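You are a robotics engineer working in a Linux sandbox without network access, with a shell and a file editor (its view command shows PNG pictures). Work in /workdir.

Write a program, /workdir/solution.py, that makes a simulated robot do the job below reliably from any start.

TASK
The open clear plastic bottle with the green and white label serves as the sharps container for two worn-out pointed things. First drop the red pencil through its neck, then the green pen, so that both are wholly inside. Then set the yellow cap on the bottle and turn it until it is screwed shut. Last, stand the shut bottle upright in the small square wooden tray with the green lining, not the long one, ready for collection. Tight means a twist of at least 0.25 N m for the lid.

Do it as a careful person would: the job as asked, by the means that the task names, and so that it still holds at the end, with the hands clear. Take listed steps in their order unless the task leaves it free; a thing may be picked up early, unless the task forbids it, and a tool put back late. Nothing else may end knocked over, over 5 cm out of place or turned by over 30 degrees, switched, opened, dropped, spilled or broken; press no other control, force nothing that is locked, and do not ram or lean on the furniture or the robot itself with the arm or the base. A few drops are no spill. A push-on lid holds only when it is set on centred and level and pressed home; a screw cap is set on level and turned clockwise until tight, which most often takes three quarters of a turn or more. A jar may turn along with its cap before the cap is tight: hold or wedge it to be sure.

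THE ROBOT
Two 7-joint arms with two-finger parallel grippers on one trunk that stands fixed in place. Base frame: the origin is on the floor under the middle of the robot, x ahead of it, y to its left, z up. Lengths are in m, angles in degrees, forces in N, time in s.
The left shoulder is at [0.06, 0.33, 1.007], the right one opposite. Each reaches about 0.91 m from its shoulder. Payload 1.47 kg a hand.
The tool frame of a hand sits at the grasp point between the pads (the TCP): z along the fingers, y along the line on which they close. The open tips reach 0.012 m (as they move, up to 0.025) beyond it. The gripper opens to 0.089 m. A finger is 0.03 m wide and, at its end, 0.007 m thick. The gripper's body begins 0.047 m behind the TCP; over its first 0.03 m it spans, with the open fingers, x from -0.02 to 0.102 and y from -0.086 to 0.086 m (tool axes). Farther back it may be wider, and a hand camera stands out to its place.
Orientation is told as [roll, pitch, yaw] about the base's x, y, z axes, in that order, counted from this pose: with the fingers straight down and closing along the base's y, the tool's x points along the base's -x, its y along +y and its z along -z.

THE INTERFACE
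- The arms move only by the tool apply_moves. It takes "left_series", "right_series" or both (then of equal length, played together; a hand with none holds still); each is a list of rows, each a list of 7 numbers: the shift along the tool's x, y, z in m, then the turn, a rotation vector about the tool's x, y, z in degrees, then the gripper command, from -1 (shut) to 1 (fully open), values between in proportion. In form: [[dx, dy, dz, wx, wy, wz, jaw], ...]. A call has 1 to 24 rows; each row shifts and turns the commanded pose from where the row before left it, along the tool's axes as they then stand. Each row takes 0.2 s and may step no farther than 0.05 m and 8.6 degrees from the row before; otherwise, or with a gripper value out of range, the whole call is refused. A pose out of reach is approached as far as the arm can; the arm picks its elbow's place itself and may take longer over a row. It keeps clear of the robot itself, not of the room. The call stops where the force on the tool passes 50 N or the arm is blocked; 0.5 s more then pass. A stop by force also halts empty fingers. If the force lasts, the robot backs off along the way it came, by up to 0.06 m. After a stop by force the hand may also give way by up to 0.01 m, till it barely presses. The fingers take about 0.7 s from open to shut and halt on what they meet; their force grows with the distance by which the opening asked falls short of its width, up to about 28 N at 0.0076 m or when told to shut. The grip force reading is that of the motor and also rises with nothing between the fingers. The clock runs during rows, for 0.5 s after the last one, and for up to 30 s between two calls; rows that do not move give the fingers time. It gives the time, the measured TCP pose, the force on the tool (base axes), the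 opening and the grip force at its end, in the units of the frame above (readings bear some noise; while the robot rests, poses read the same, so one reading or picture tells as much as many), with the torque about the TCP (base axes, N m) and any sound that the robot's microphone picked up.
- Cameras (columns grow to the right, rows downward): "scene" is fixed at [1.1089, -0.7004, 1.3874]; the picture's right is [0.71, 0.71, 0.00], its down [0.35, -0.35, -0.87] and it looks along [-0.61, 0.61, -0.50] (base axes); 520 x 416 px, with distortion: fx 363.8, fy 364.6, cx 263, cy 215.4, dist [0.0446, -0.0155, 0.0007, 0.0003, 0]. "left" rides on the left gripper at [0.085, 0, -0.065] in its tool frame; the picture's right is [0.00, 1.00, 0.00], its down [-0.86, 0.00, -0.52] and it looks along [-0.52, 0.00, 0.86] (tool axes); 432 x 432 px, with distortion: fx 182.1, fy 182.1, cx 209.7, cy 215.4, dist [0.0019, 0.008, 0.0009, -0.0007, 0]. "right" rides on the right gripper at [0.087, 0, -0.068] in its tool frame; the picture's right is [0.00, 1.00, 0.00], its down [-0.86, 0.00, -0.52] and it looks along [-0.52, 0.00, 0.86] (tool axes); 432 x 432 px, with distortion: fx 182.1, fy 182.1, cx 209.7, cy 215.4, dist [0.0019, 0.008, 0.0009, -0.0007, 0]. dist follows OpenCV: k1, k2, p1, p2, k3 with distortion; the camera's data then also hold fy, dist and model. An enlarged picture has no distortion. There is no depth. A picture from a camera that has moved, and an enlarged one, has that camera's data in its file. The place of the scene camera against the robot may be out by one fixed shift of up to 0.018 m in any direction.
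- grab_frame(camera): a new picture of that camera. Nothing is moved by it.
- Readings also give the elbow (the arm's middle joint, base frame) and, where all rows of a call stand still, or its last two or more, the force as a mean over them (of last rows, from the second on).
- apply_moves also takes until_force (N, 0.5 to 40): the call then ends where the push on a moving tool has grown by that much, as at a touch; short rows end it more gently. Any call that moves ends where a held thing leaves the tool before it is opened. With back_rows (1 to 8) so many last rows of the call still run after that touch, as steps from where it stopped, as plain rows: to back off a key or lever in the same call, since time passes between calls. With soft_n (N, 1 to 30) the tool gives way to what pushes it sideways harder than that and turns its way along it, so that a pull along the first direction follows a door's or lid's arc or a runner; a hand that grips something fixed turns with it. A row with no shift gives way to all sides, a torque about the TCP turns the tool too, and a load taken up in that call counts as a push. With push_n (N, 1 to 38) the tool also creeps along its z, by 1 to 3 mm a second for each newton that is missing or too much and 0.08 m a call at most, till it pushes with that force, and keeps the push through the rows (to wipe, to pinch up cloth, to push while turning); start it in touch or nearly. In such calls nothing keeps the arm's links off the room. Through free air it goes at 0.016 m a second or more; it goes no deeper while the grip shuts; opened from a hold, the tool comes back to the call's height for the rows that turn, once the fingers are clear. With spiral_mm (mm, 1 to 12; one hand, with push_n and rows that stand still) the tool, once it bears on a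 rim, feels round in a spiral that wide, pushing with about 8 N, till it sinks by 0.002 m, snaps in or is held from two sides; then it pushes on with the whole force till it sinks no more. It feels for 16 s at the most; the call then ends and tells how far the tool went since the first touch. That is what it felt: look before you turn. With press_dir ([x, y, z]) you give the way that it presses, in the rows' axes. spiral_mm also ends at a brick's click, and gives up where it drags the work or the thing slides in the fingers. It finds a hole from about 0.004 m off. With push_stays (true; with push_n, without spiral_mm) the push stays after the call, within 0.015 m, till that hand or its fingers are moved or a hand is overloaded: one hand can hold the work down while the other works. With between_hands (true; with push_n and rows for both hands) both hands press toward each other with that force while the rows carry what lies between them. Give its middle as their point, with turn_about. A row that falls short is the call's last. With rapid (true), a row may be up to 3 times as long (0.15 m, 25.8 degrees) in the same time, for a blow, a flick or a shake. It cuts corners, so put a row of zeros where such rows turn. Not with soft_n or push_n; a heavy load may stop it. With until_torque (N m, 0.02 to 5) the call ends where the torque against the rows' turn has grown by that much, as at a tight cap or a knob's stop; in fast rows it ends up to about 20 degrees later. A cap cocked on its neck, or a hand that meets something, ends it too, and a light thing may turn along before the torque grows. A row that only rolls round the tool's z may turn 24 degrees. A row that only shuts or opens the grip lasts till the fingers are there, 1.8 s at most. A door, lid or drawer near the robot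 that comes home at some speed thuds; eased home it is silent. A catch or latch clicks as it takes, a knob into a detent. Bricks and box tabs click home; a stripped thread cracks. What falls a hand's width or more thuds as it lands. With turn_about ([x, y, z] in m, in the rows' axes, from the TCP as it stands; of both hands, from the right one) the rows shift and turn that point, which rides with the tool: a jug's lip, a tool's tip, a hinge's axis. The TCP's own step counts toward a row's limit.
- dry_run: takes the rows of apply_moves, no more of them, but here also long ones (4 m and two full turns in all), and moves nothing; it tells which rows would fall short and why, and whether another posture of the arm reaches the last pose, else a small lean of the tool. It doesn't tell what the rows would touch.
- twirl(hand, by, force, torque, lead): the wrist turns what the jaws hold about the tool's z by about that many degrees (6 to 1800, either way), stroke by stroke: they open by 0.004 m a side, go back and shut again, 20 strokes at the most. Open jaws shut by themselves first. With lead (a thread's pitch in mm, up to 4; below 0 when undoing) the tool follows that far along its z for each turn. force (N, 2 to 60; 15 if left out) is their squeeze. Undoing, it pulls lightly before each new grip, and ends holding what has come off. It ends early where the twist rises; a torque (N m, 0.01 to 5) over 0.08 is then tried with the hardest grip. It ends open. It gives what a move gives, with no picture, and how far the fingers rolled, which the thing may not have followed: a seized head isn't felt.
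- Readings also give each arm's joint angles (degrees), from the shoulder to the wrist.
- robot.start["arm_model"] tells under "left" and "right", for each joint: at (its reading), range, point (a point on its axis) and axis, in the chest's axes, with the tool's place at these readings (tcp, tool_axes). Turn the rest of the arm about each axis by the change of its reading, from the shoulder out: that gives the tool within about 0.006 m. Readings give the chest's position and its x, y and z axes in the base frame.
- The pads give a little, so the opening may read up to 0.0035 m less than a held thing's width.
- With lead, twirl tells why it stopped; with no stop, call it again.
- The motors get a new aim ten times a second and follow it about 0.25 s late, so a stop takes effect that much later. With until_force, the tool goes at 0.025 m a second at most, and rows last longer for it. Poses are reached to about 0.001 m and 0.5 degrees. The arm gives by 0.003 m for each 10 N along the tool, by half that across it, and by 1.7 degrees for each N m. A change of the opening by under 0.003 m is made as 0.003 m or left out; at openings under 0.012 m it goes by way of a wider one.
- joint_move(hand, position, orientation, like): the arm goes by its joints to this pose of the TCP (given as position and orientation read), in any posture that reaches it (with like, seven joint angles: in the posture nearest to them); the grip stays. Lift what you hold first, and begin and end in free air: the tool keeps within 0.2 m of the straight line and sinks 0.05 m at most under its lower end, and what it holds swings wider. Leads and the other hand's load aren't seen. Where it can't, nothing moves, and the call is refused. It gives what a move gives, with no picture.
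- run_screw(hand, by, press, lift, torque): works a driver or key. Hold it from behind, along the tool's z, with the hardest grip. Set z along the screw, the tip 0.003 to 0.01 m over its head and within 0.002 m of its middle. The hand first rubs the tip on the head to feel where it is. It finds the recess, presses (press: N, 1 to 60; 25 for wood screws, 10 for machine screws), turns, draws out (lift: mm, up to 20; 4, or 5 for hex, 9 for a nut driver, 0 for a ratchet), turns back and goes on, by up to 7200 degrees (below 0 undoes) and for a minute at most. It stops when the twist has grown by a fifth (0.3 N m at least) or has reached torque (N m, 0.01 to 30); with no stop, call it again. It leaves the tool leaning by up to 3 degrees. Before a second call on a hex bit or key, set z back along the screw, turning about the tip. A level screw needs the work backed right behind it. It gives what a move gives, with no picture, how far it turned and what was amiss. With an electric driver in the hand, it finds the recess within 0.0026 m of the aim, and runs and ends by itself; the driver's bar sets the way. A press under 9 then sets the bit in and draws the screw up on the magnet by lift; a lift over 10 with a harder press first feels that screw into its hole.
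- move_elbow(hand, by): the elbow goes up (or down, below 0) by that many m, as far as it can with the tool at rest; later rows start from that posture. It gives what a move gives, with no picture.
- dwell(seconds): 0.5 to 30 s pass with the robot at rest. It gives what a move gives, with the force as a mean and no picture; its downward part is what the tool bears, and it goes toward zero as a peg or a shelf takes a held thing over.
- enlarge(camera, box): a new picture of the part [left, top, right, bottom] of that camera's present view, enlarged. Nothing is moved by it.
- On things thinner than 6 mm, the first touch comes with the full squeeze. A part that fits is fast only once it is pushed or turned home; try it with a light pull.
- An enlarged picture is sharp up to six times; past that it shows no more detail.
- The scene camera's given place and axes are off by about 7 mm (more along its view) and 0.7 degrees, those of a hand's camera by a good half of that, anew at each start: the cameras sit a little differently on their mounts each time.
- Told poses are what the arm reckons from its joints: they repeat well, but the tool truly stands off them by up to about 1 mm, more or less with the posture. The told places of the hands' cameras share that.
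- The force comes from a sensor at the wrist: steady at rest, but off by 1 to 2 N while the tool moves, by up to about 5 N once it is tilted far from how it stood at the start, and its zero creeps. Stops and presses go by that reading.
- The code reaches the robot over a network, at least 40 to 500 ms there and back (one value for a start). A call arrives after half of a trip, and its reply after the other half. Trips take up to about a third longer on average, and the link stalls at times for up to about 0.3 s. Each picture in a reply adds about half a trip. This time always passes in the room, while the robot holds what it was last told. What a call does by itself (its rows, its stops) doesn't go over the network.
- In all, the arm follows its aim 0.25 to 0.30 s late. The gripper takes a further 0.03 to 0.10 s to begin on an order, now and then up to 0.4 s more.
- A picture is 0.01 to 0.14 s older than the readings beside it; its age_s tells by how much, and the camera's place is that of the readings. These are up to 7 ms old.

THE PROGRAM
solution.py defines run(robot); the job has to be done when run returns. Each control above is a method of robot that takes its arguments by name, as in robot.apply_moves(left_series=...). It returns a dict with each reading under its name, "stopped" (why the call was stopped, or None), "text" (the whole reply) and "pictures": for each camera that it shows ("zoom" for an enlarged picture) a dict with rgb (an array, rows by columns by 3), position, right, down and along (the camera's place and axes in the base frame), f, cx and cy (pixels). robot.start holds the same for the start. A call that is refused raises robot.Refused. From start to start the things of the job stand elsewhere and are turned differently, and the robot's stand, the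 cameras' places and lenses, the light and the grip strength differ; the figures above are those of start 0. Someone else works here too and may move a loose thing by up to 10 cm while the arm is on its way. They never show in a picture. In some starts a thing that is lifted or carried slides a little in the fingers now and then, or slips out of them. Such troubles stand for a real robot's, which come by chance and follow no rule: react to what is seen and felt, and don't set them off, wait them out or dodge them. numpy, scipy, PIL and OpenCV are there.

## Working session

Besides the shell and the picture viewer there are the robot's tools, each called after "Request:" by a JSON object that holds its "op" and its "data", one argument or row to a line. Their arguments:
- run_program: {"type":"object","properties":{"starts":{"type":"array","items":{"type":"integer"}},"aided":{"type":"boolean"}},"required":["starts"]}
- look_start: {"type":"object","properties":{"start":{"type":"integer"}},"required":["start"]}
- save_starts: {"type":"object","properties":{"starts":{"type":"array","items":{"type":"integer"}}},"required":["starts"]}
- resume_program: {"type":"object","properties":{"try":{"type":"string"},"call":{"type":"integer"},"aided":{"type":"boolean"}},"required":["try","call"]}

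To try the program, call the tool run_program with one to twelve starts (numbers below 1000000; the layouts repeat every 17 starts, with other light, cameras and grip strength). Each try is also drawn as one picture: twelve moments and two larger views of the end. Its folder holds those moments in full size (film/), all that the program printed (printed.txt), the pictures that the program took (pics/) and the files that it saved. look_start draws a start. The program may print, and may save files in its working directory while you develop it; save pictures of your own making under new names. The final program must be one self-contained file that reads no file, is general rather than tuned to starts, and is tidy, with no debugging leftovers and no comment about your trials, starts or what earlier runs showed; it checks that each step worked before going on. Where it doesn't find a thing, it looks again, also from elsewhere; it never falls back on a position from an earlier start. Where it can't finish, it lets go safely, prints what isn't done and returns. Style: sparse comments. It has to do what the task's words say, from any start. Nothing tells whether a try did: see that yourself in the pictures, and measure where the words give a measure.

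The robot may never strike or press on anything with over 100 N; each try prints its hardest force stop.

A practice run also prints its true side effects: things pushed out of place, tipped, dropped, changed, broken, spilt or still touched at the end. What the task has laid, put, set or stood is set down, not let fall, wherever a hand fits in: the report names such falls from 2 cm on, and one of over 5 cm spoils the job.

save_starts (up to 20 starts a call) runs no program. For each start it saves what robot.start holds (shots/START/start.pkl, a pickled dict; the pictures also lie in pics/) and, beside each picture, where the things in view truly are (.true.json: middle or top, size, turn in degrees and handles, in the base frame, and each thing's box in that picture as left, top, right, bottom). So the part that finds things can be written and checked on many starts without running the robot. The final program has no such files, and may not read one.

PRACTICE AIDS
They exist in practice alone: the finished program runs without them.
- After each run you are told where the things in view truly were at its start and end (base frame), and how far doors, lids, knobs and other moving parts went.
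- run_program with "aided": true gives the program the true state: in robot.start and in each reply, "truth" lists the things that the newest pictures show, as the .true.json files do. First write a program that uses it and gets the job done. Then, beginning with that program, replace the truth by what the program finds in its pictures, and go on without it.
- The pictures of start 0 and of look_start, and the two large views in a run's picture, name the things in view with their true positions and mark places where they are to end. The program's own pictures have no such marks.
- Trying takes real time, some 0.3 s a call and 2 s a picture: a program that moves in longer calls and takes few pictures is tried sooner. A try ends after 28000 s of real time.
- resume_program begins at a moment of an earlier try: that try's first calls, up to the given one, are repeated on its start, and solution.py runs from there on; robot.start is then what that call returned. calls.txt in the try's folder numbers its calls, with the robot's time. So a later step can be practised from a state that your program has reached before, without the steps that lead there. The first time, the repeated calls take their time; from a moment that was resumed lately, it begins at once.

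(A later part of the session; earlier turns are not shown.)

View /workdir/pics/m.png

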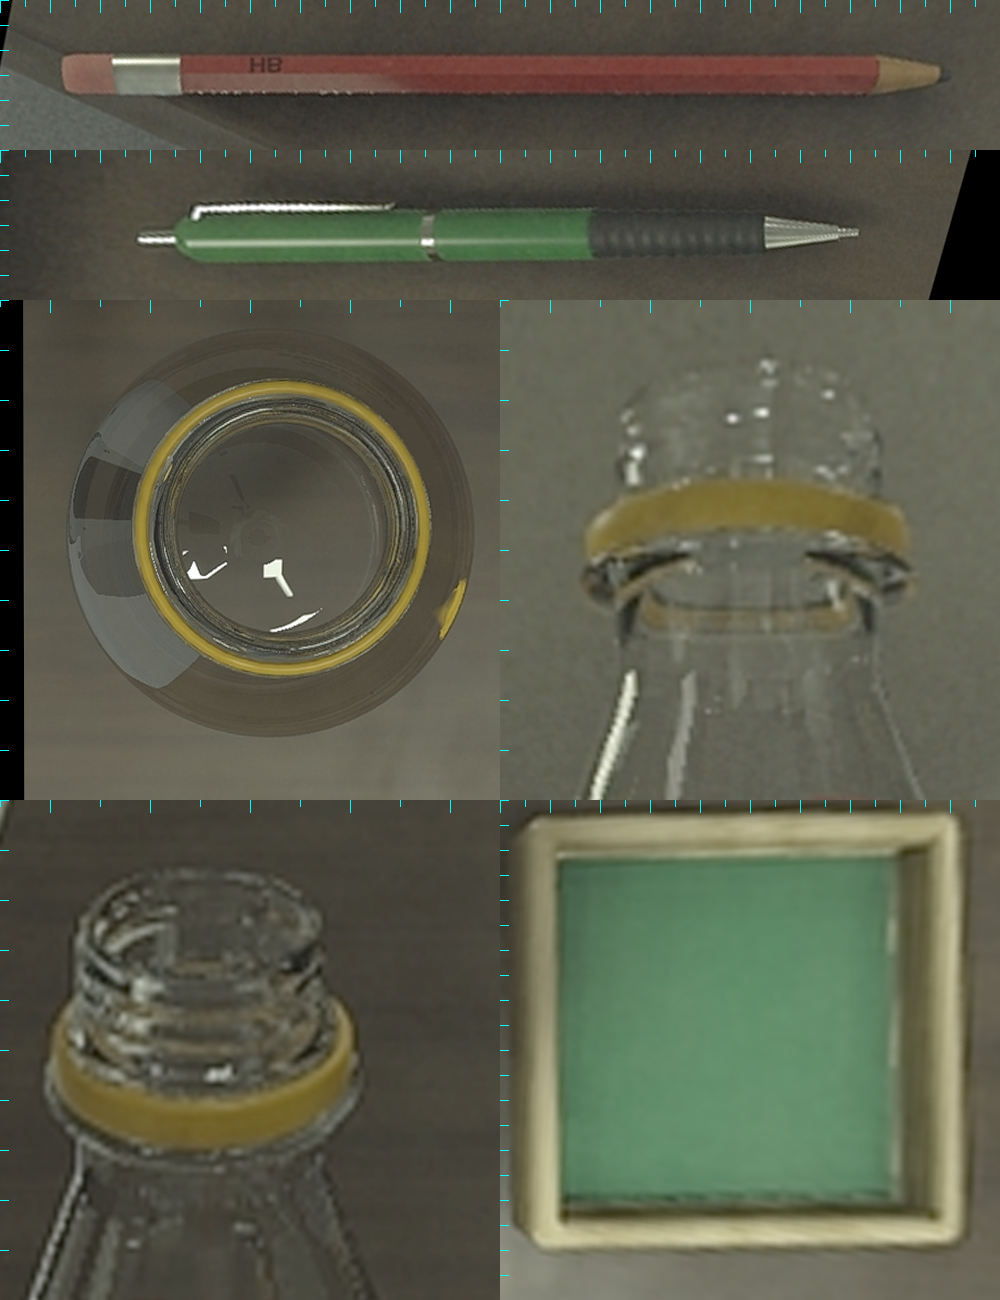

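```bash
cd /workdir; ls; ls dev runs shots; cat dev/lib0.py; cat dev/kin.py
```

```text
dev
pics
runs
shots
solution.py
start0
dev:
c1.py
c2.py
e1.py
e2.py
e3.py
e4.py
e5.py
e6.py
k1.py
k2.py
kin.py
lib0.py
mont.py

runs:
002_start0
003_start0
004_start0
005_start0
006_start0
007_start18
007_start19
007_start20
007_start21
007_start22
007_start23

shots:
0
1
10
11
12
13
14
15
16
2
3
4
5
6
7
8
9
import numpy as np, cv2, pickle
from scipy.spatial.transform import Rotation as Rot
np.set_printoptions(precision=4, suppress=True, linewidth=200)
DOWN = np.diag([-1.0, 1.0, -1.0])
def rot(yaw=0, pitch=0, roll=0):
    return Rot.from_euler('xyz', [roll, pitch, yaw], degrees=True).as_matrix() @ DOWN
class Bot:
    def __init__(s, robot):
        s.r = robot; s.st = dict(robot.start); s.jaw = {'left': 1.0, 'right': 1.0}; s.log = []
        s.truth = {}
        s.upd(robot.start)
    def upd(s, rep):
        for k, v in rep.items():
            s.st[k] = v
        for t in rep.get('truth', []) or []:
            s.truth[t['name']] = t
        return rep
    def pose(s, h):
        r, p, y = s.st[h + '_orientation']
        return np.array(s.st[h + '_position'], float), rot(y, p, r)
    def rows(s, p0, R0, p, R, jaw, step=0.04, ang=8.0, nmin=1):
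        rv = Rot.from_matrix(R0.T @ R).as_rotvec()
        n = int(max(nmin, np.ceil(np.linalg.norm(p - p0) / step), np.ceil(np.degrees(np.linalg.norm(rv)) / ang)))
        out = []
        for i in range(n):
            Ri = R0 @ Rot.from_rotvec(rv * i / n).as_matrix()
            out.append([float(v) for v in [*(Ri.T @ (p - p0) / n), *np.degrees(rv / n), jaw]])
        return out
    def go(s, h, p=None, R=None, jaw=None, step=0.04, ang=8.0, nmin=1, **kw):
        p0, R0 = s.pose(h)
        p = p0 if p is None else np.array(p, float); R = R0 if R is None else R
        if jaw is not None: s.jaw[h] = jaw
        rows = s.rows(p0, R0, p, R, s.jaw[h], step, ang, nmin)
        for i in range(0, len(rows), 24):
            rep = s.upd(s.r.apply_moves(**{h + '_series': rows[i:i + 24]}, **kw))
            if rep['stopped']:
                print('STOP', rep['stopped']); break
        p1, R1 = s.pose(h)
        print('go', h, p, 'err', (p1 - p) * 1000, round(np.degrees(Rot.from_matrix(R.T @ R1).magnitude()), 2), s.st[h + '_joint angles'], 'F', s.st[h + '_wrist_force'], s.st[h + '_ft_torque'], 'gap', s.st[h + '_finger_gap'], s.st[h + '_grasp_force'], list(rep.get('pictures', {})), 't', s.st['time'])
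        return rep
    def grab(s, c, tag=''):
        rep = s.upd(s.r.grab_frame(camera=c)); pic = rep['pictures'][c]
        s.log.append((tag, c, pic, {k: v for k, v in s.st.items() if k not in ('pictures', 'arm_model')})); return pic
    def zoom(s, c, box, tag=''):
        rep = s.upd(s.r.enlarge(camera=c, box=[int(round(b)) for b in box])); pic = rep['pictures']['zoom']
        s.log.append((tag, c + 'z', pic, {k: v for k, v in s.st.items() if k not in ('pictures', 'arm_model')})); return pic
    def save(s):
        pickle.dump(s.log, open('log.pkl', 'wb'))
def proj(pic, P):
    d = np.asarray(P, float) - pic['position']
    z = d @ pic['along']
    return np.stack([pic['cx'] + pic['f'] * (d @ pic['right']) / z, pic['cy'] + pic.get('fy', pic['f']) * (d @ pic['down']) / z], -1)
def box(pic, P, half):
    u, v = proj(pic, P); H, W = pic['rgb'].shape[:2]
    u = np.clip(u, half, W - half); v = np.clip(v, half, H - half)
    return [u - half, v - half, u + half, v + half]
def show(b, h, rep, tag):
    t = rep['text']; extra = [l for l in t.split('\n') if not l.startswith(('time', 'left_', 'right_', 'chest', 'left joints', 'right joints', 'truth'))]
    print(tag, h, b.st[h + '_position'], b.st[h + '_orientation'], b.st[h + '_joint angles'], 'F', b.st[h + '_wrist_force'], b.st[h + '_ft_torque'], 'gap', b.st[h + '_finger_gap'], b.st[h + '_grasp_force'], 't', b.st['time'], rep['stopped'], extra)
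def jmove(b, h, p, R, like=None):
    o = Rot.from_matrix(R @ DOWN).as_euler('xyz', degrees=True)
    kw = {} if like is None else {'like': [float(v) for v in like]}
    rep = b.upd(b.r.joint_move(hand=h, position=[float(v) for v in p], orientation=[float(v) for v in o], **kw)); show(b, h, rep, 'jm'); return rep
def jaw_of(gap): return float(np.clip(gap / 0.0889 * 2 - 1, -1, 1))
def unit(a): return np.array([np.cos(np.radians(a)), np.sin(np.radians(a)), 0.0])
Z = np.array([0, 0, 1.0]); CAM = np.array([0.0865, 0, -0.0675])
def turn(b, h, y0, y1, p):
    p0 = b.pose(h)[0]; n = int(abs(y1 - y0) / 120) + 1
    for i in range(1, n + 1): b.go(h, p0 + (np.array(p) - p0) * i / n, rot(y0 + (y1 - y0) * i / n))
import warnings; warnings.simplefilter('ignore')
def down_like(h, p, yaw):
    s = 1 if h == 'right' else -1
    az = np.degrees(np.arctan2(p[1] + .33 * s, p[0] - .06)); j7 = (az - yaw) % 360 - 180
    return [s * az + 10, 0, -10, 100, 0, 80, s * j7]
def jdown(b, h, p, yaw): return jmove(b, h, p, rot(yaw), down_like(h, p, yaw))
def call(b, h, rows, tag, **kw):
    rep = b.upd(b.r.apply_moves(**{h + '_series': [[float(v) for v in r] for r in rows]}, **kw)); show(b, h, rep, tag); return rep
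import numpy as np, pickle
from scipy.spatial.transform import Rotation as Rot
np.set_printoptions(precision=3, suppress=True, linewidth=200)
st=pickle.load(open('/workdir/shots/0/start.pkl','rb'))
DOWN=np.diag([-1.,1,-1])
def rot(yaw=0,pitch=0,roll=0): return Rot.from_euler('xyz',[roll,pitch,yaw],degrees=True).as_matrix()@DOWN
def rod(a,t):
    K=np.array([[0,-a[2],a[1]],[a[2],0,-a[0]],[-a[1],a[0],0]]); return np.eye(3)+np.sin(t)*K+(1-np.cos(t))*K@K
class Arm:
    def __init__(s,h):
        m=st['arm_model'][h]; s.q0=np.array(m['at']); s.lim=np.array(m['range']); c=np.array(st['chest position'])
        s.P=np.array(m['point'])+c; s.A=np.array(m['axis']); s.A/=np.linalg.norm(s.A,axis=1)[:,None]; s.tcp=np.array(m['tcp'])+c; s.R=np.array(m['tool_axes']).T
    def fk(s,q):
        R=np.eye(3); t=np.zeros(3); P=[];A=[]
        for i in range(7):
            P.append(R@s.P[i]+t); A.append(R@s.A[i])
            Ri=rod(s.A[i],np.radians(q[i]-s.q0[i])); t=t+R@(s.P[i]-Ri@s.P[i]); R=R@Ri
        return R@s.tcp+t,R@s.R,np.array(P),np.array(A)
    def ik(s,p,R,q,n=100,pull=0.0):
        q=np.array(q,float)
        for it in range(n):
            p1,R1,P,A=s.fk(q); e=np.r_[p-p1,0.3*Rot.from_matrix(R@R1.T).as_rotvec()]
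            if np.linalg.norm(e)<2e-4: return q,True
            J=np.vstack([np.cross(A,p1-P).T,0.3*A.T])
            m=np.minimum(q-s.lim[:,0],s.lim[:,1]-q); W=np.diag(np.clip(m/25,0.02,1))
            dq=np.degrees(W@J.T@np.linalg.solve(J@W@J.T+1e-4*np.eye(6),e)); dq*=min(1,15/np.abs(dq).max())
            q=np.clip(q+dq,s.lim[:,0]+2,s.lim[:,1]-2)
        return q,False
    def path(s,q,poses):
        for p,R in poses:
            p0,R0,_,_=s.fk(q); rv=Rot.from_matrix(R0.T@R).as_rotvec(); n=int(max(np.linalg.norm(p-p0)/0.02,np.linalg.norm(rv)/0.06))+1
            for i in range(1,n+1):
                q,ok=s.ik(p0+(p-p0)*i/n,R0@Rot.from_rotvec(rv*i/n).as_matrix(),q,30)
                if not ok: return q,False
        return q,True
```

```bash
cd /workdir; for f in dev/e2.py dev/e3.py dev/e4.py dev/e5.py dev/e6.py; do echo "=== $f"; cat $f; done; cat dev/mont.py
```

```text
=== dev/e2.py
def run(robot):
    b = Bot(robot)
    B = np.array(b.truth['water bottle']['centre']); top = np.array([B[0], B[1], 0.963])
    sc = robot.start['pictures']['scene']
    al = np.degrees(np.arctan2(B[1] + .33, B[0] - .06)) - 40
    Rl = rot(al - 90, -50); cam = top + 0.22 * unit(al + 90) + 0.10 * Z
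    jmove(b, 'left', cam - Rl @ CAM + 0.1 * Z, Rl, like=[0, 10, 0, 100, -70, 80, 100])
    b.go('left', cam - Rl @ CAM, Rl)
    lp = b.grab('left', 'obs')
    for n, L, s in [('pencil', 0.172, 0.100), ('pen', 0.142, 0.100)]:
        t = b.truth[n]; c = np.array(t['centre']); u = unit(t['yaw']); g = c + u * (L / 2 - s); g[2] = 0.75 + 0.026
        az = np.degrees(np.arctan2(g[1] + .33, g[0] - .06)); y = t['yaw'] - 180; j7 = (az - y) % 360 - 180
        jmove(b, 'right', g + 0.25 * Z, rot(y), like=[az + 10, 0, -10, 100, 0, 80, j7])
        b.go('right', g + 0.03 * Z, rot(y), jaw=jaw_of(0.035))
        b.grab('right', n + '_pre')
        b.go('right', g + 0.006 * Z, rot(y))
        rep = b.go('right', g - 0.004 * Z, rot(y), step=0.002, until_force=4); show(b, 'right', rep, 'touch')
        p = b.pose('right')[0]
        b.go('right', p + 0.0012 * Z, rot(y))
        b.go('right', jaw=-1)
        b.go('right', g + 0.03 * Z, rot(y), step=0.01)
        b.grab('right', n + '_held')
        b.go('right', g + 0.3 * Z, rot(y))
        Rs = rot(al, -90); pre = top + (s + 0.025) * Z - 0.022 * unit(al)
        jmove(b, 'right', pre - 0.08 * unit(al) + 0.05 * Z, Rs, like=[60, 15, 0, 120, -115, 65, -35])
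        b.go('right', pre, Rs)
        rp = b.grab('right', n + '_over'); b.zoom('right', [108, 0, 324, 216], n + '_over')
        lp = b.grab('left', n + '_over'); b.zoom('left', box(lp, top + 0.07 * Z, 90), n + '_over')
        b.go('right', pre - 0.02 * Z, Rs, step=0.01)
        rp = b.grab('right', n + '_over2')
        rep = b.go('right', top + 0.045 * Z - 0.022 * unit(al), Rs, step=0.005, until_force=3); show(b, 'right', rep, 'ins')
        b.zoom('left', box(lp, top + 0.0 * Z, 90), n + '_in')
        rep = b.go('right', jaw=jaw_of(0.04), nmin=3); show(b, 'right', rep, 'rel')
        b.zoom('left', box(lp, top - 0.06 * Z, 90), n + '_dropped')
        b.grab('right', n + '_dropped')
        print(b.truth)
        b.go('right', pre - 0.1 * unit(al) + 0.05 * Z, Rs)
    b.save()
=== dev/e3.py
def run(robot):
    b = Bot(robot)
    B = np.array(b.truth['water bottle']['centre']); top = np.array([B[0], B[1], 0.963])
    jdown(b, 'right', [0.4, -0.35, 1.15], -60)
    jdown(b, 'left', top + 0.1 * Z, 0)
    b.go('left', top + 0.0125 * Z, rot(0), jaw=jaw_of(0.06), step=0.02)
    b.grab('left', 'neck')
    b.go('left', jaw=jaw_of(0.022))
    b.go('left', top + 0.0165 * Z, rot(0))
    top = np.array([0.51, 0.02, 0.963])
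    b.go('left', top + 0.0165 * Z, rot(0), step=0.015)
    b.go('left', top + 0.008 * Z, rot(0), step=0.002, until_force=2)
    b.go('left', jaw=jaw_of(0.06))
    b.go('left', top + 0.1 * Z, rot(0))
    b.grab('left', 'moved'); print(b.truth['water bottle'])
    top[:2] = b.truth['water bottle']['centre'][:2]
    al = np.degrees(np.arctan2(top[1] + .33, top[0] - .06)) - 40
    Rl = rot(al - 90, -50); cam = top + 0.22 * unit(al + 90) + 0.10 * Z
    jmove(b, 'left', cam - Rl @ CAM + 0.1 * Z, Rl, like=[0, 10, 0, 100, -70, 80, 100])
    b.go('left', cam - Rl @ CAM, Rl)
    lp = b.grab('left', 'obs')
    Rs = rot(al, -90)
    for n, L, s in [('pencil', 0.172, 0.100), ('pen', 0.142, 0.100)]:
        t = b.truth[n]; c = np.array(t['centre']); u = unit(t['yaw']); g = c + u * (L / 2 - s); g[2] = 0.75 + 0.026
        y = t['yaw'] - 180
        jdown(b, 'right', g + 0.3 * Z, y)
        b.go('right', g + 0.006 * Z, rot(y), jaw=jaw_of(0.035))
        b.go('right', g, rot(y))
        b.go('right', jaw=-1)
        b.go('right', g + 0.3 * Z, rot(y))
        pre = top + (s + 0.025) * Z - 0.022 * unit(al)
        jdown(b, 'right', [0.45, -0.15, 1.13], al - 20)
        jmove(b, 'right', pre - 0.08 * unit(al) + 0.05 * Z, Rs, like=[60, 15, 0, 120, -115, 65, -35])
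        b.go('right', pre, Rs)
        lp = b.grab('left', n + '_over'); b.zoom('left', box(lp, top + 0.07 * Z, 90), n + '_over')
        rep = b.go('right', top + 0.045 * Z - 0.022 * unit(al), Rs, step=0.005, until_force=3)
        b.zoom('left', box(lp, top + 0.0 * Z, 90), n + '_in')
        rep = b.go('right', jaw=jaw_of(0.04), nmin=3); show(b, 'right', rep, 'rel')
        b.zoom('left', box(lp, top - 0.06 * Z, 90), n + '_dropped')
        b.grab('right', n + '_dropped')
        print(b.truth[n])
        b.go('right', pre - 0.1 * unit(al) + 0.05 * Z, Rs)
        if n == 'pencil': jdown(b, 'right', [0.45, -0.15, 1.13], al - 20)
    cap = np.array([0.58, 0.17, 0.75]); y = 290
    b.go('left', b.pose('left')[0] + 0.08 * Z)
    jdown(b, 'left', cap + 0.33 * Z, y)
    Rh = rot(al, -75); hp = np.array([top[0], top[1], 0.858])
    b.go('right', hp - 0.09 * unit(al), Rh, jaw=1)
    b.go('right', hp - 0.005 * unit(al), Rh, step=0.015)
    b.go('right', jaw=jaw_of(0.058))
    b.go('left', cap + 0.06 * Z, rot(y), jaw=jaw_of(0.055))
    b.grab('left', 'cap')
    b.go('left', cap + 0.0275 * Z, rot(y), step=0.01)
    b.go('left', jaw=-1)
    b.go('left', cap + 0.3 * Z, rot(y))
    b.grab('left', 'capheld'); print(b.truth['water bottle'])
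    top[:2] = b.truth['water bottle']['centre'][:2]
    b.go('left', top + 0.07 * Z, rot(y))
    b.go('left', top + 0.04 * Z, rot(y))
    lp = b.grab('left', 'capover'); b.zoom('left', box(lp, top, 50), 'capover')
    sc = robot.start['pictures']['scene']
    b.zoom('scene', box(sc, top - 0.03 * Z, 60), 'hold')
    b.save()
=== dev/e4.py
def run(robot):
    b = Bot(robot); b.jaw = {'left': -1, 'right': jaw_of(0.058)}
    print({k: v for k, v in robot.start.items() if k not in ('pictures', 'text', 'arm_model')})
    rep = b.upd(robot.dwell(seconds=0.5)); show(b, 'left', rep, 'dwell')
    top = np.array([0.510, 0.021, 0.963]); y = 290
    b.go('right', jaw=jaw_of(0.055))
    b.go('left', top + 0.032 * Z, rot(y))
    rep = b.go('left', top + 0.010 * Z, rot(y), step=0.002, until_force=3); show(b, 'left', rep, 'touch')
    lp = b.grab('left', 'on'); b.zoom('left', box(lp, top, 50), 'on')
    call(b, 'left', [[0, 0, 0, 0, 0, 0, -1]] * 4, 'push', push_n=6)
    for i in range(10):
        rep = call(b, 'left', [[0, 0, 0, 0, 0, 6, -1]] * 5, 'turn', push_n=5, until_torque=0.35)
        if rep['stopped']: break
    b.zoom('left', box(lp, top, 50), 'turned')
    if not rep['stopped']:
        rep = b.upd(robot.twirl(hand='left', by=360, force=20, torque=0.35, lead=2.7)); show(b, 'left', rep, 'twirl')
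        b.zoom('left', box(lp, top, 50), 'twirled')
    b.save()
=== dev/e5.py
def run(robot):
    b = Bot(robot); b.jaw = {'left': -1, 'right': jaw_of(0.055)}
    rep = call(b, 'left', [[0, 0, 0, 0, 0, 2, -1]] * 24, 'slow', push_n=5, until_torque=0.2)
    for i in range(14):
        rep = call(b, 'left', [[0, 0, 0, 0, 0, 1.0, -1]], 'step'); print(b.st['right_ft_torque'], b.st['right_orientation'])
    rep = b.upd(robot.dwell(seconds=1)); show(b, 'left', rep, 'dwell')
    b.go('left', jaw=jaw_of(0.045))
    lp = b.grab('left', 'on'); b.zoom('left', box(lp, [0.51, 0.021, 0.96], 50), 'on')
    b.go('left', jaw=-1)
    for i in range(5):
        rep = call(b, 'left', [[0, 0, 0, 0, 0, 0.5, -1]], 'step')
    b.save()
=== dev/e6.py
def both(b, pl, Rl, pr, Rr):
    n = max(len(b.rows(*b.pose('left'), np.array(pl), Rl, 1)), len(b.rows(*b.pose('right'), np.array(pr), Rr, 1)))
    b.upd(b.r.apply_moves(left_series=b.rows(*b.pose('left'), np.array(pl), Rl, 1, nmin=n), right_series=b.rows(*b.pose('right'), np.array(pr), Rr, 1, nmin=n)))
def run(robot):
    b = Bot(robot)
    for c in ('left', 'right', 'scene'):
        b.log.append(('start', c, robot.start['pictures'][c], {k: v for k, v in b.st.items() if k not in ('pictures', 'arm_model')}))
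    both(b, [0.62, 0.2, 1.12], rot(0), [0.62, -0.22, 1.12], rot(0))
    for h in ('left', 'right'):
        b.zoom(h, [0, 20, 230, 250], 'survey'); b.zoom(h, [202, 20, 432, 250], 'survey')
    B = np.array(b.truth['water bottle']['centre']); ring = np.array([B[0], B[1], 0.947])
    b.go('right', [0.45, -0.42, 1.12], rot(-40))
    def look(tag, R, cam, half, joint=None):
        p = cam - R @ CAM
        if joint is not None: jmove(b, 'left', p, R, down_like('left', p, joint))
        else: b.go('left', p, R)
        p, R = b.pose('left')
        pic = dict(position=p + R @ CAM, right=R[:, 1], down=R @ [-0.856, 0, -0.517], along=R @ [-0.517, 0, 0.856], f=182.1, cx=209.7, cy=215.4, rgb=np.zeros((432, 432)))
        b.zoom('left', box(pic, ring, half), tag)
    look('v0', rot(20), ring + 0.3 * Z, 36, 20)
    look('v1', rot(20), ring + 0.15 * Z, 45)
    look('v2', rot(110), ring + 0.17 * Z - 0.0865 * unit(110), 40, 110)
    look('v3', rot(200), ring + 0.15 * Z, 45, 200)
    look('v4', rot(270), ring + 0.17 * Z - 0.0865 * unit(270), 40, 270)
    al = np.degrees(np.arctan2(B[1] + .33, B[0] - .06)) - 40
    look('v5', rot(al - 90, -45), ring + 0.21 * unit(al + 90) + 0.135 * Z, 40)
    b.log.append(('truth', None, None, b.truth))
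    b.save()
import sys, cv2, numpy as np, glob, os
def mont(files, out, cols=3, size=432, gamma=1.0):
    ims=[]
    for f in files:
        im = cv2.imread(f) if isinstance(f,str) else f
        s=size/max(im.shape[:2]); im=cv2.resize(im,None,fx=s,fy=s,interpolation=cv2.INTER_AREA if s<1 else cv2.INTER_CUBIC)
        if gamma!=1: im=(255*(im/255.)**gamma).astype(np.uint8)
        t=np.zeros((size,size,3),np.uint8); t[:im.shape[0],:im.shape[1]]=im[:size,:size]
        if isinstance(f,str): cv2.putText(t,os.path.basename(f)[:-4],(3,14),0,0.45,(0,255,255),1)
        ims.append(t)
    while len(ims)%cols: ims.append(np.zeros_like(ims[0]))
    cv2.imwrite(out,np.vstack([np.hstack(ims[i:i+cols]) for i in range(0,len(ims),cols)]))
if __name__=='__main__':
    mont(sys.argv[4:], '/workdir/pics/m.png', int(sys.argv[1]), int(sys.argv[2]), float(sys.argv[3]))
```

```bash
cd /workdir; ls shots/0 shots/0/pics runs/007_start18 runs/007_start18/pics runs/003_start0/pics; python3 - <<'E'
import json,glob
for s in range(17):
    d={}
    for f in glob.glob(f'shots/{s}/pics/*.true.json'):
        j=json.load(open(f))
        L=j if isinstance(j,list) else j.get('things',j)
        for t in L: d[t['name']]=t
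    print(s,{k:([round(x,3) for x in v['centre'][:2]],round(v['yaw'])) for k,v in d.items()})
E
```

```text
runs/003_start0/pics:
000_left.json
000_left.png
000_right.json
000_right.png
000_scene.json
000_scene.png
004_left.json
004_left.png
008_right.json
008_right.png
015_right.json
015_right.png
020_right.json
020_right.png
021_zoom.json
021_zoom.png
022_left.json
022_left.png
023_zoom.json
023_zoom.png
025_right.json
025_right.png
028_zoom.json
028_zoom.png
030_zoom.json
030_zoom.png
031_right.json
031_right.png
036_right.json
036_right.png
043_right.json
043_right.png

runs/007_start18:
calls.txt
film
film.png
pics
printed.txt
solution.py

runs/007_start18/pics:
000_left.json
000_left.png
000_right.json
000_right.png
000_scene.json
000_scene.png
002_zoom.json
002_zoom.png
003_zoom.json
003_zoom.png
004_zoom.json
004_zoom.png
005_zoom.json
005_zoom.png

shots/0:
pics
start.pkl

shots/0/pics:
000_left.json
000_left.png
000_left.true.json
000_right.json
000_right.png
000_right.true.json
000_scene.json
000_scene.png
000_scene.true.jsonTraceback (most recent call last):
  File "<stdin>", line 8, in <module>
KeyError: 'centre'
```

View /workdir/start0/pics/000_scene.png

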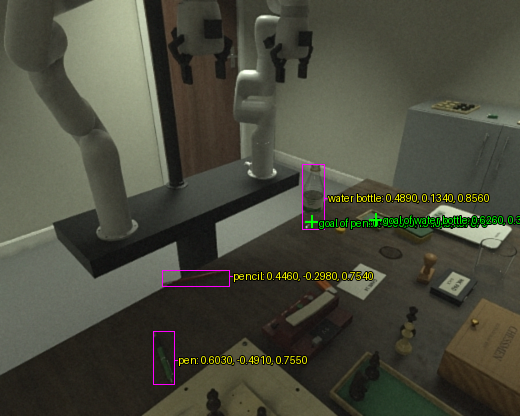

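```bash
cd /workdir; cat shots/0/pics/000_scene.true.json | head -c 2500; echo; python3 - <<'E'
import pickle
s=pickle.load(open('shots/0/start.pkl','rb'))
print(s.keys()); print(s['pictures']['left'].keys()); print(s['arm_model']['left'])
E
cat runs/007_start18/printed.txt | tail -20; cat runs/007_start18/calls.txt
```

```text
{"time_s": 0.0, "things": [{"name": "pencil", "centre": [0.446, -0.298, 0.754], "size": [0.172, 0.008, 0.008], "yaw": 65.0, "tilt": 0, "foot_top_z": [0.75, 0.758], "box": [162, 270, 229, 286]}, {"name": "water bottle", "centre": [0.489, 0.134, 0.856], "size": [0.064, 0.064, 0.213], "yaw": 25.0, "tilt": 0, "foot_top_z": [0.75, 0.963], "box": [302, 164, 324, 229]}, {"name": "pen", "centre": [0.603, -0.491, 0.755], "size": [0.142, 0.012, 0.01], "yaw": 164.0, "tilt": 0, "foot_top_z": [0.75, 0.76], "box": [153, 331, 174, 384]}, {"name": "weighing tray", "top": [0.626, 0.301, 0.755], "size": [0.074, 0.074], "yaw": -93.0}]}
dict_keys(['stopped', 'text', 'time', 'left_position', 'left_orientation', 'left_wrist_force', 'left_ft_torque', 'left_finger_gap', 'left_grasp_force', 'left_joint angles', 'left_elbow', 'right_position', 'right_orientation', 'right_wrist_force', 'right_ft_torque', 'right_finger_gap', 'right_grasp_force', 'right_joint angles', 'right_elbow', 'chest position', 'chest axes', 'pictures', 'arm_model'])
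dict_keys(['position', 'right', 'down', 'along', 'f', 'cx', 'cy', 'fy', 'dist', 'model', 'age_s', 'rgb'])
{'at': [63.0, -21.99, -22.97, 97.9, -8.64, 102.23, -140.36], 'range': [[-175.0, 175.0], [-116.0, 118.0], [-175.0, 175.0], [-3.0, 181.0], [-175.0, 175.0], [-95.0, 178.0], [-175.0, 175.0]], 'point': [[0.06, 0.33, 0.0], [0.06, 0.33, 0.0], [0.0102, 0.4278, 0.2717], [0.0488, 0.3971, 0.2898], [0.301, 0.2029, 0.4379], [0.301, 0.2029, 0.4379], [0.3597, 0.1542, 0.3411]], 'axis': [[0.0, 0.0, -1.0], [0.891, 0.454, 0.0], [0.17, -0.3337, -0.9272], [0.6561, 0.7404, -0.1461], [-0.7517, 0.6239, -0.214], [0.6385, 0.7696, 0.0007], [-0.0022, 0.0009, 1.0]], 'slides': [False, False, False, False, False, False, False], 'tcp': [0.36, 0.1541, 0.1913], 'tool_axes': [[-1.0, 0.0008, -0.0022], [0.0008, 1.0, -0.0009], [0.0022, -0.0009, -1.0]]}
Traceback (most recent call last):
  File "solution.py", line 97, in run
    look('v0', rot(20), ring + 0.3 * Z, 36, 20)
    ~~~~^^^^^^^^^^^^^^^^^^^^^^^^^^^^^^^^^^^^^^^
  File "solution.py", line 92, in look
    if joint is not None: jmove(b, 'left', p, R, down_like('left', p, joint))
                          ~~~~~^^^^^^^^^^^^^^^^^^^^^^^^^^^^^^^^^^^^^^^^^^^^^^
  File "solution.py", line 63, in jmove
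    rep = b.upd(b.r.joint_move(hand=h, position=[float(v) for v in p], orientation=[float(v) for v in o], **kw)); show(b, h, rep, 'jm'); return rep
                ~~~~~~~~~~~~~~^^^^^^^^^^^^^^^^^^^^^^^^^^^^^^^^^^^^^^^^^^^^^^^^^^^^^^^^^^^^^^^^^^^^^^^^^^^^^^^^^
Refused: it found no way there; nothing moved
1 2.0 s apply_moves
2 2.2 s enlarge
3 2.4 s enlarge
4 2.6 s enlarge
5 2.9 s enlarge
6 5.1 s apply_moves
```

```bash
cd /workdir; python3 dev/mont.py 4 400 0.6 runs/007_start18/pics/00[2-5]_zoom.png runs/007_start19/pics/00[2-5]_zoom.png runs/007_start21/pics/00[2-5]_zoom.png
```

```text
(no output)
```

View /workdir/pics/m.png

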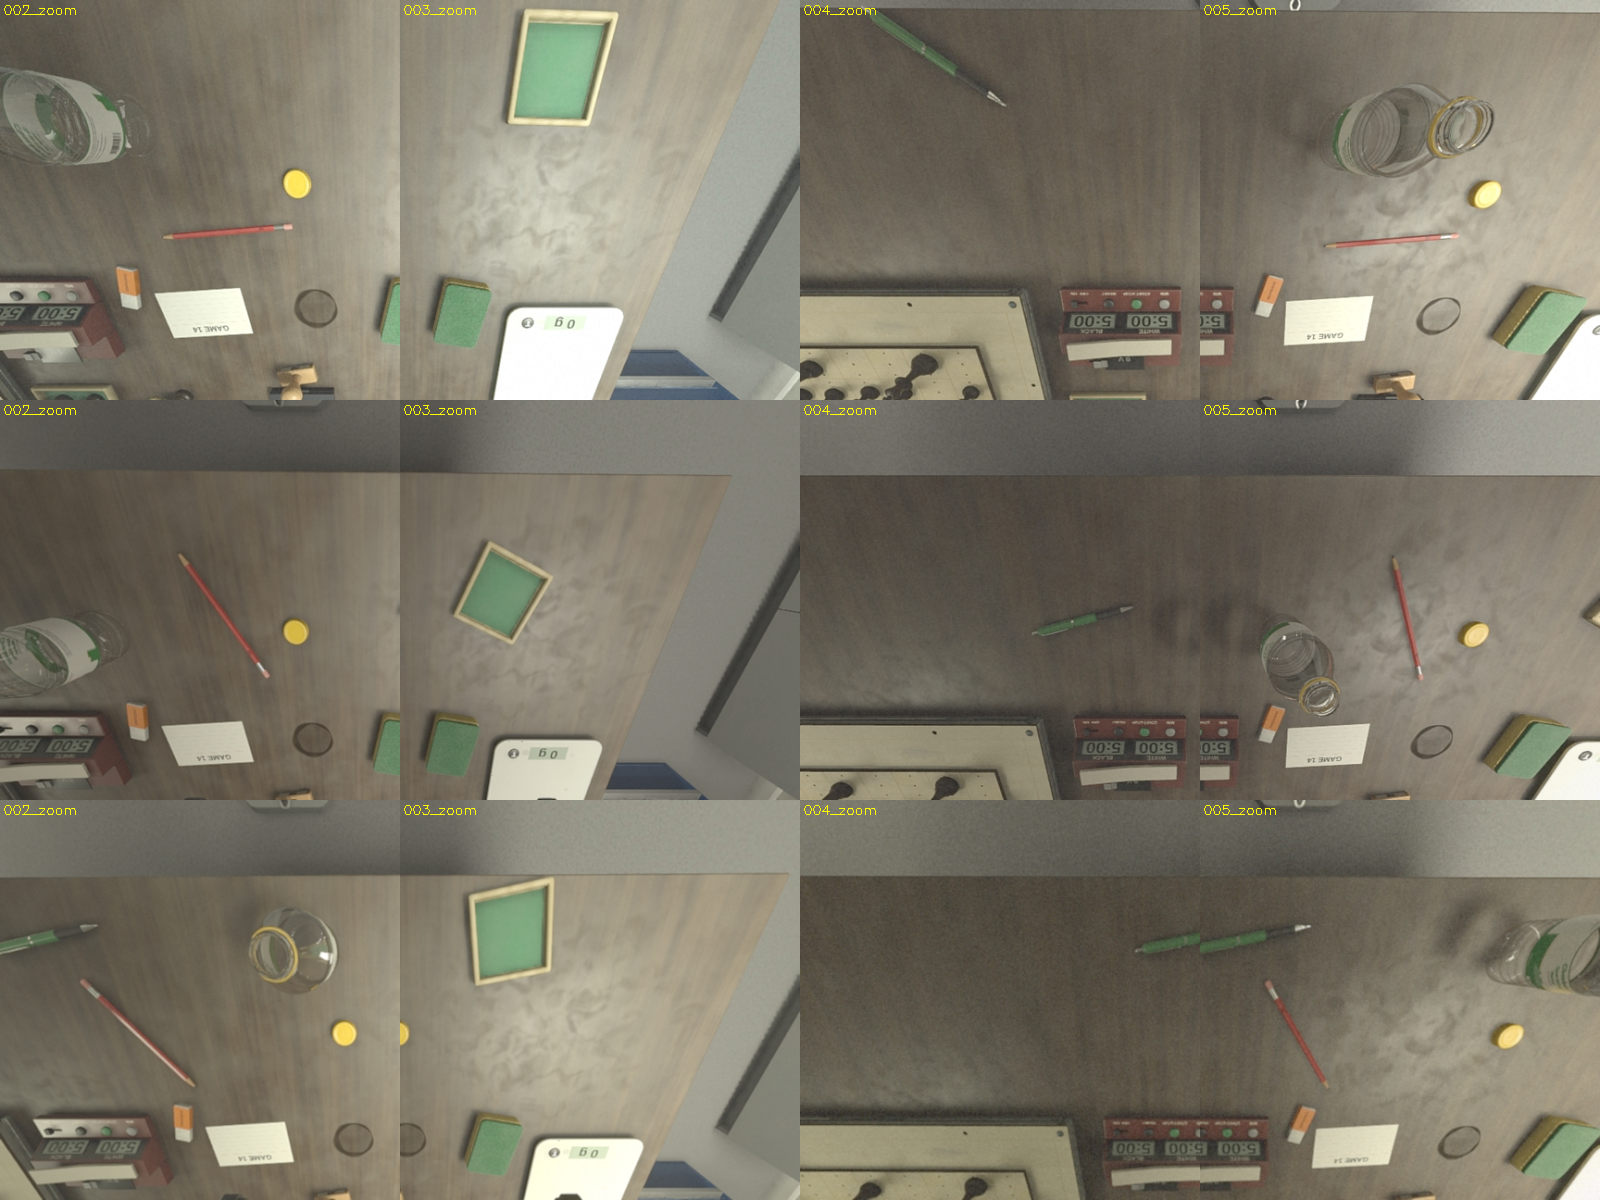

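```bash
cd /workdir; cat > dev/lay.py <<'E'
import json,glob,numpy as np
def layout(s):
    d={}
    for f in glob.glob(f'/workdir/shots/{s%17}/pics/*.true.json'):
        for t in json.load(open(f))['things']: d[t['name']]=t
    return {k:(np.array(v.get('centre',v.get('top'))[:2]),v['yaw']) for k,v in d.items()}
if __name__=='__main__':
    for s in range(17):
        L=layout(s); print(s,{k:(v[0].tolist(),round(v[1])) for k,v in sorted(L.items())})
E
python3 dev/lay.py
```

```text
0 {'pen': ([0.603, -0.491], 164), 'pencil': ([0.446, -0.298], 65), 'water bottle': ([0.489, 0.134], 25), 'weighing tray': ([0.626, 0.301], -93)}
1 {'pen': ([0.456, -0.443], 57), 'pencil': ([0.637, 0.022], -85), 'water bottle': ([0.522, -0.064], 29), 'weighing tray': ([0.476, 0.345], 178)}
2 {'pen': ([0.615, -0.325], 104), 'pencil': ([0.618, 0.032], -151), 'water bottle': ([0.636, -0.135], -13), 'weighing tray': ([0.586, 0.314], 156)}
3 {'pen': ([0.511, -0.358], 167), 'pencil': ([0.453, -0.109], 94), 'water bottle': ([0.671, 0.021], -32), 'weighing tray': ([0.622, 0.256], 2)}
4 {'pen': ([0.523, -0.178], 100), 'pencil': ([0.636, -0.103], 36), 'water bottle': ([0.536, 0.136], 36), 'weighing tray': ([0.521, 0.304], 10)}
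5 {'pen': ([0.595, -0.5], -135), 'pencil': ([0.564, -0.176], 108), 'water bottle': ([0.636, -0.034], 36), 'weighing tray': ([0.583, 0.226], 31)}
6 {'pen': ([0.712, -0.195], -85), 'pencil': ([0.586, -0.14], 79), 'water bottle': ([0.624, 0.058], -41), 'weighing tray': ([0.785, 0.108], -79)}
7 {'pen': ([0.573, -0.432], -51), 'pencil': ([0.65, -0.119], 100), 'water bottle': ([0.524, 0.022], -62), 'weighing tray': ([0.581, 0.299], 8)}
8 {'pen': ([0.581, -0.126], -173), 'pencil': ([0.534, -0.012], 57), 'water bottle': ([0.68, -0.008], -171), 'weighing tray': ([0.572, 0.337], 30)}
9 {'pen': ([0.53, -0.091], -178), 'pencil': ([0.549, -0.186], -129), 'water bottle': ([0.575, 0.104], 174), 'weighing tray': ([0.546, 0.302], -109)}
10 {'pen': ([0.524, -0.321], -17), 'pencil': ([0.668, -0.166], 86), 'water bottle': ([0.551, -0.07], 99), 'weighing tray': ([0.64, 0.351], 76)}
11 {'pen': ([0.658, -0.509], 14), 'pencil': ([0.634, -0.031], 91), 'water bottle': ([0.563, -0.049], 59), 'weighing tray': ([0.639, 0.199], 94)}
12 {'pen': ([0.723, -0.114], 86), 'pencil': ([0.601, -0.116], -105), 'water bottle': ([0.612, 0.02], -101), 'weighing tray': ([0.705, 0.202], -175)}
13 {'pen': ([0.659, -0.353], -37), 'pencil': ([0.514, -0.29], -77), 'water bottle': ([0.613, -0.138], -178), 'weighing tray': ([0.595, 0.368], 167)}
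14 {'pen': ([0.623, -0.323], -102), 'pencil': ([0.553, -0.075], -108), 'water bottle': ([0.732, 0.171], 126), 'weighing tray': ([0.651, 0.315], 118)}
15 {'pen': ([0.623, -0.297], -44), 'pencil': ([0.631, -0.108], 12), 'water bottle': ([0.646, 0.097], -17), 'weighing tray': ([0.552, 0.428], 121)}
16 {'pen': ([0.546, -0.123], 51), 'pencil': ([0.684, -0.268], 76), 'water bottle': ([0.598, 0.025], 36), 'weighing tray': ([0.621, 0.209], -105)}
```

```bash
cd /workdir; python3 dev/mont.py 4 400 0.6 runs/003_start0/pics/0{04_left,08_right,15_right,20_right,21_zoom,22_left,23_zoom,25_right,28_zoom,30_zoom,31_right,36_right}.png
```

```text
(no output)
```

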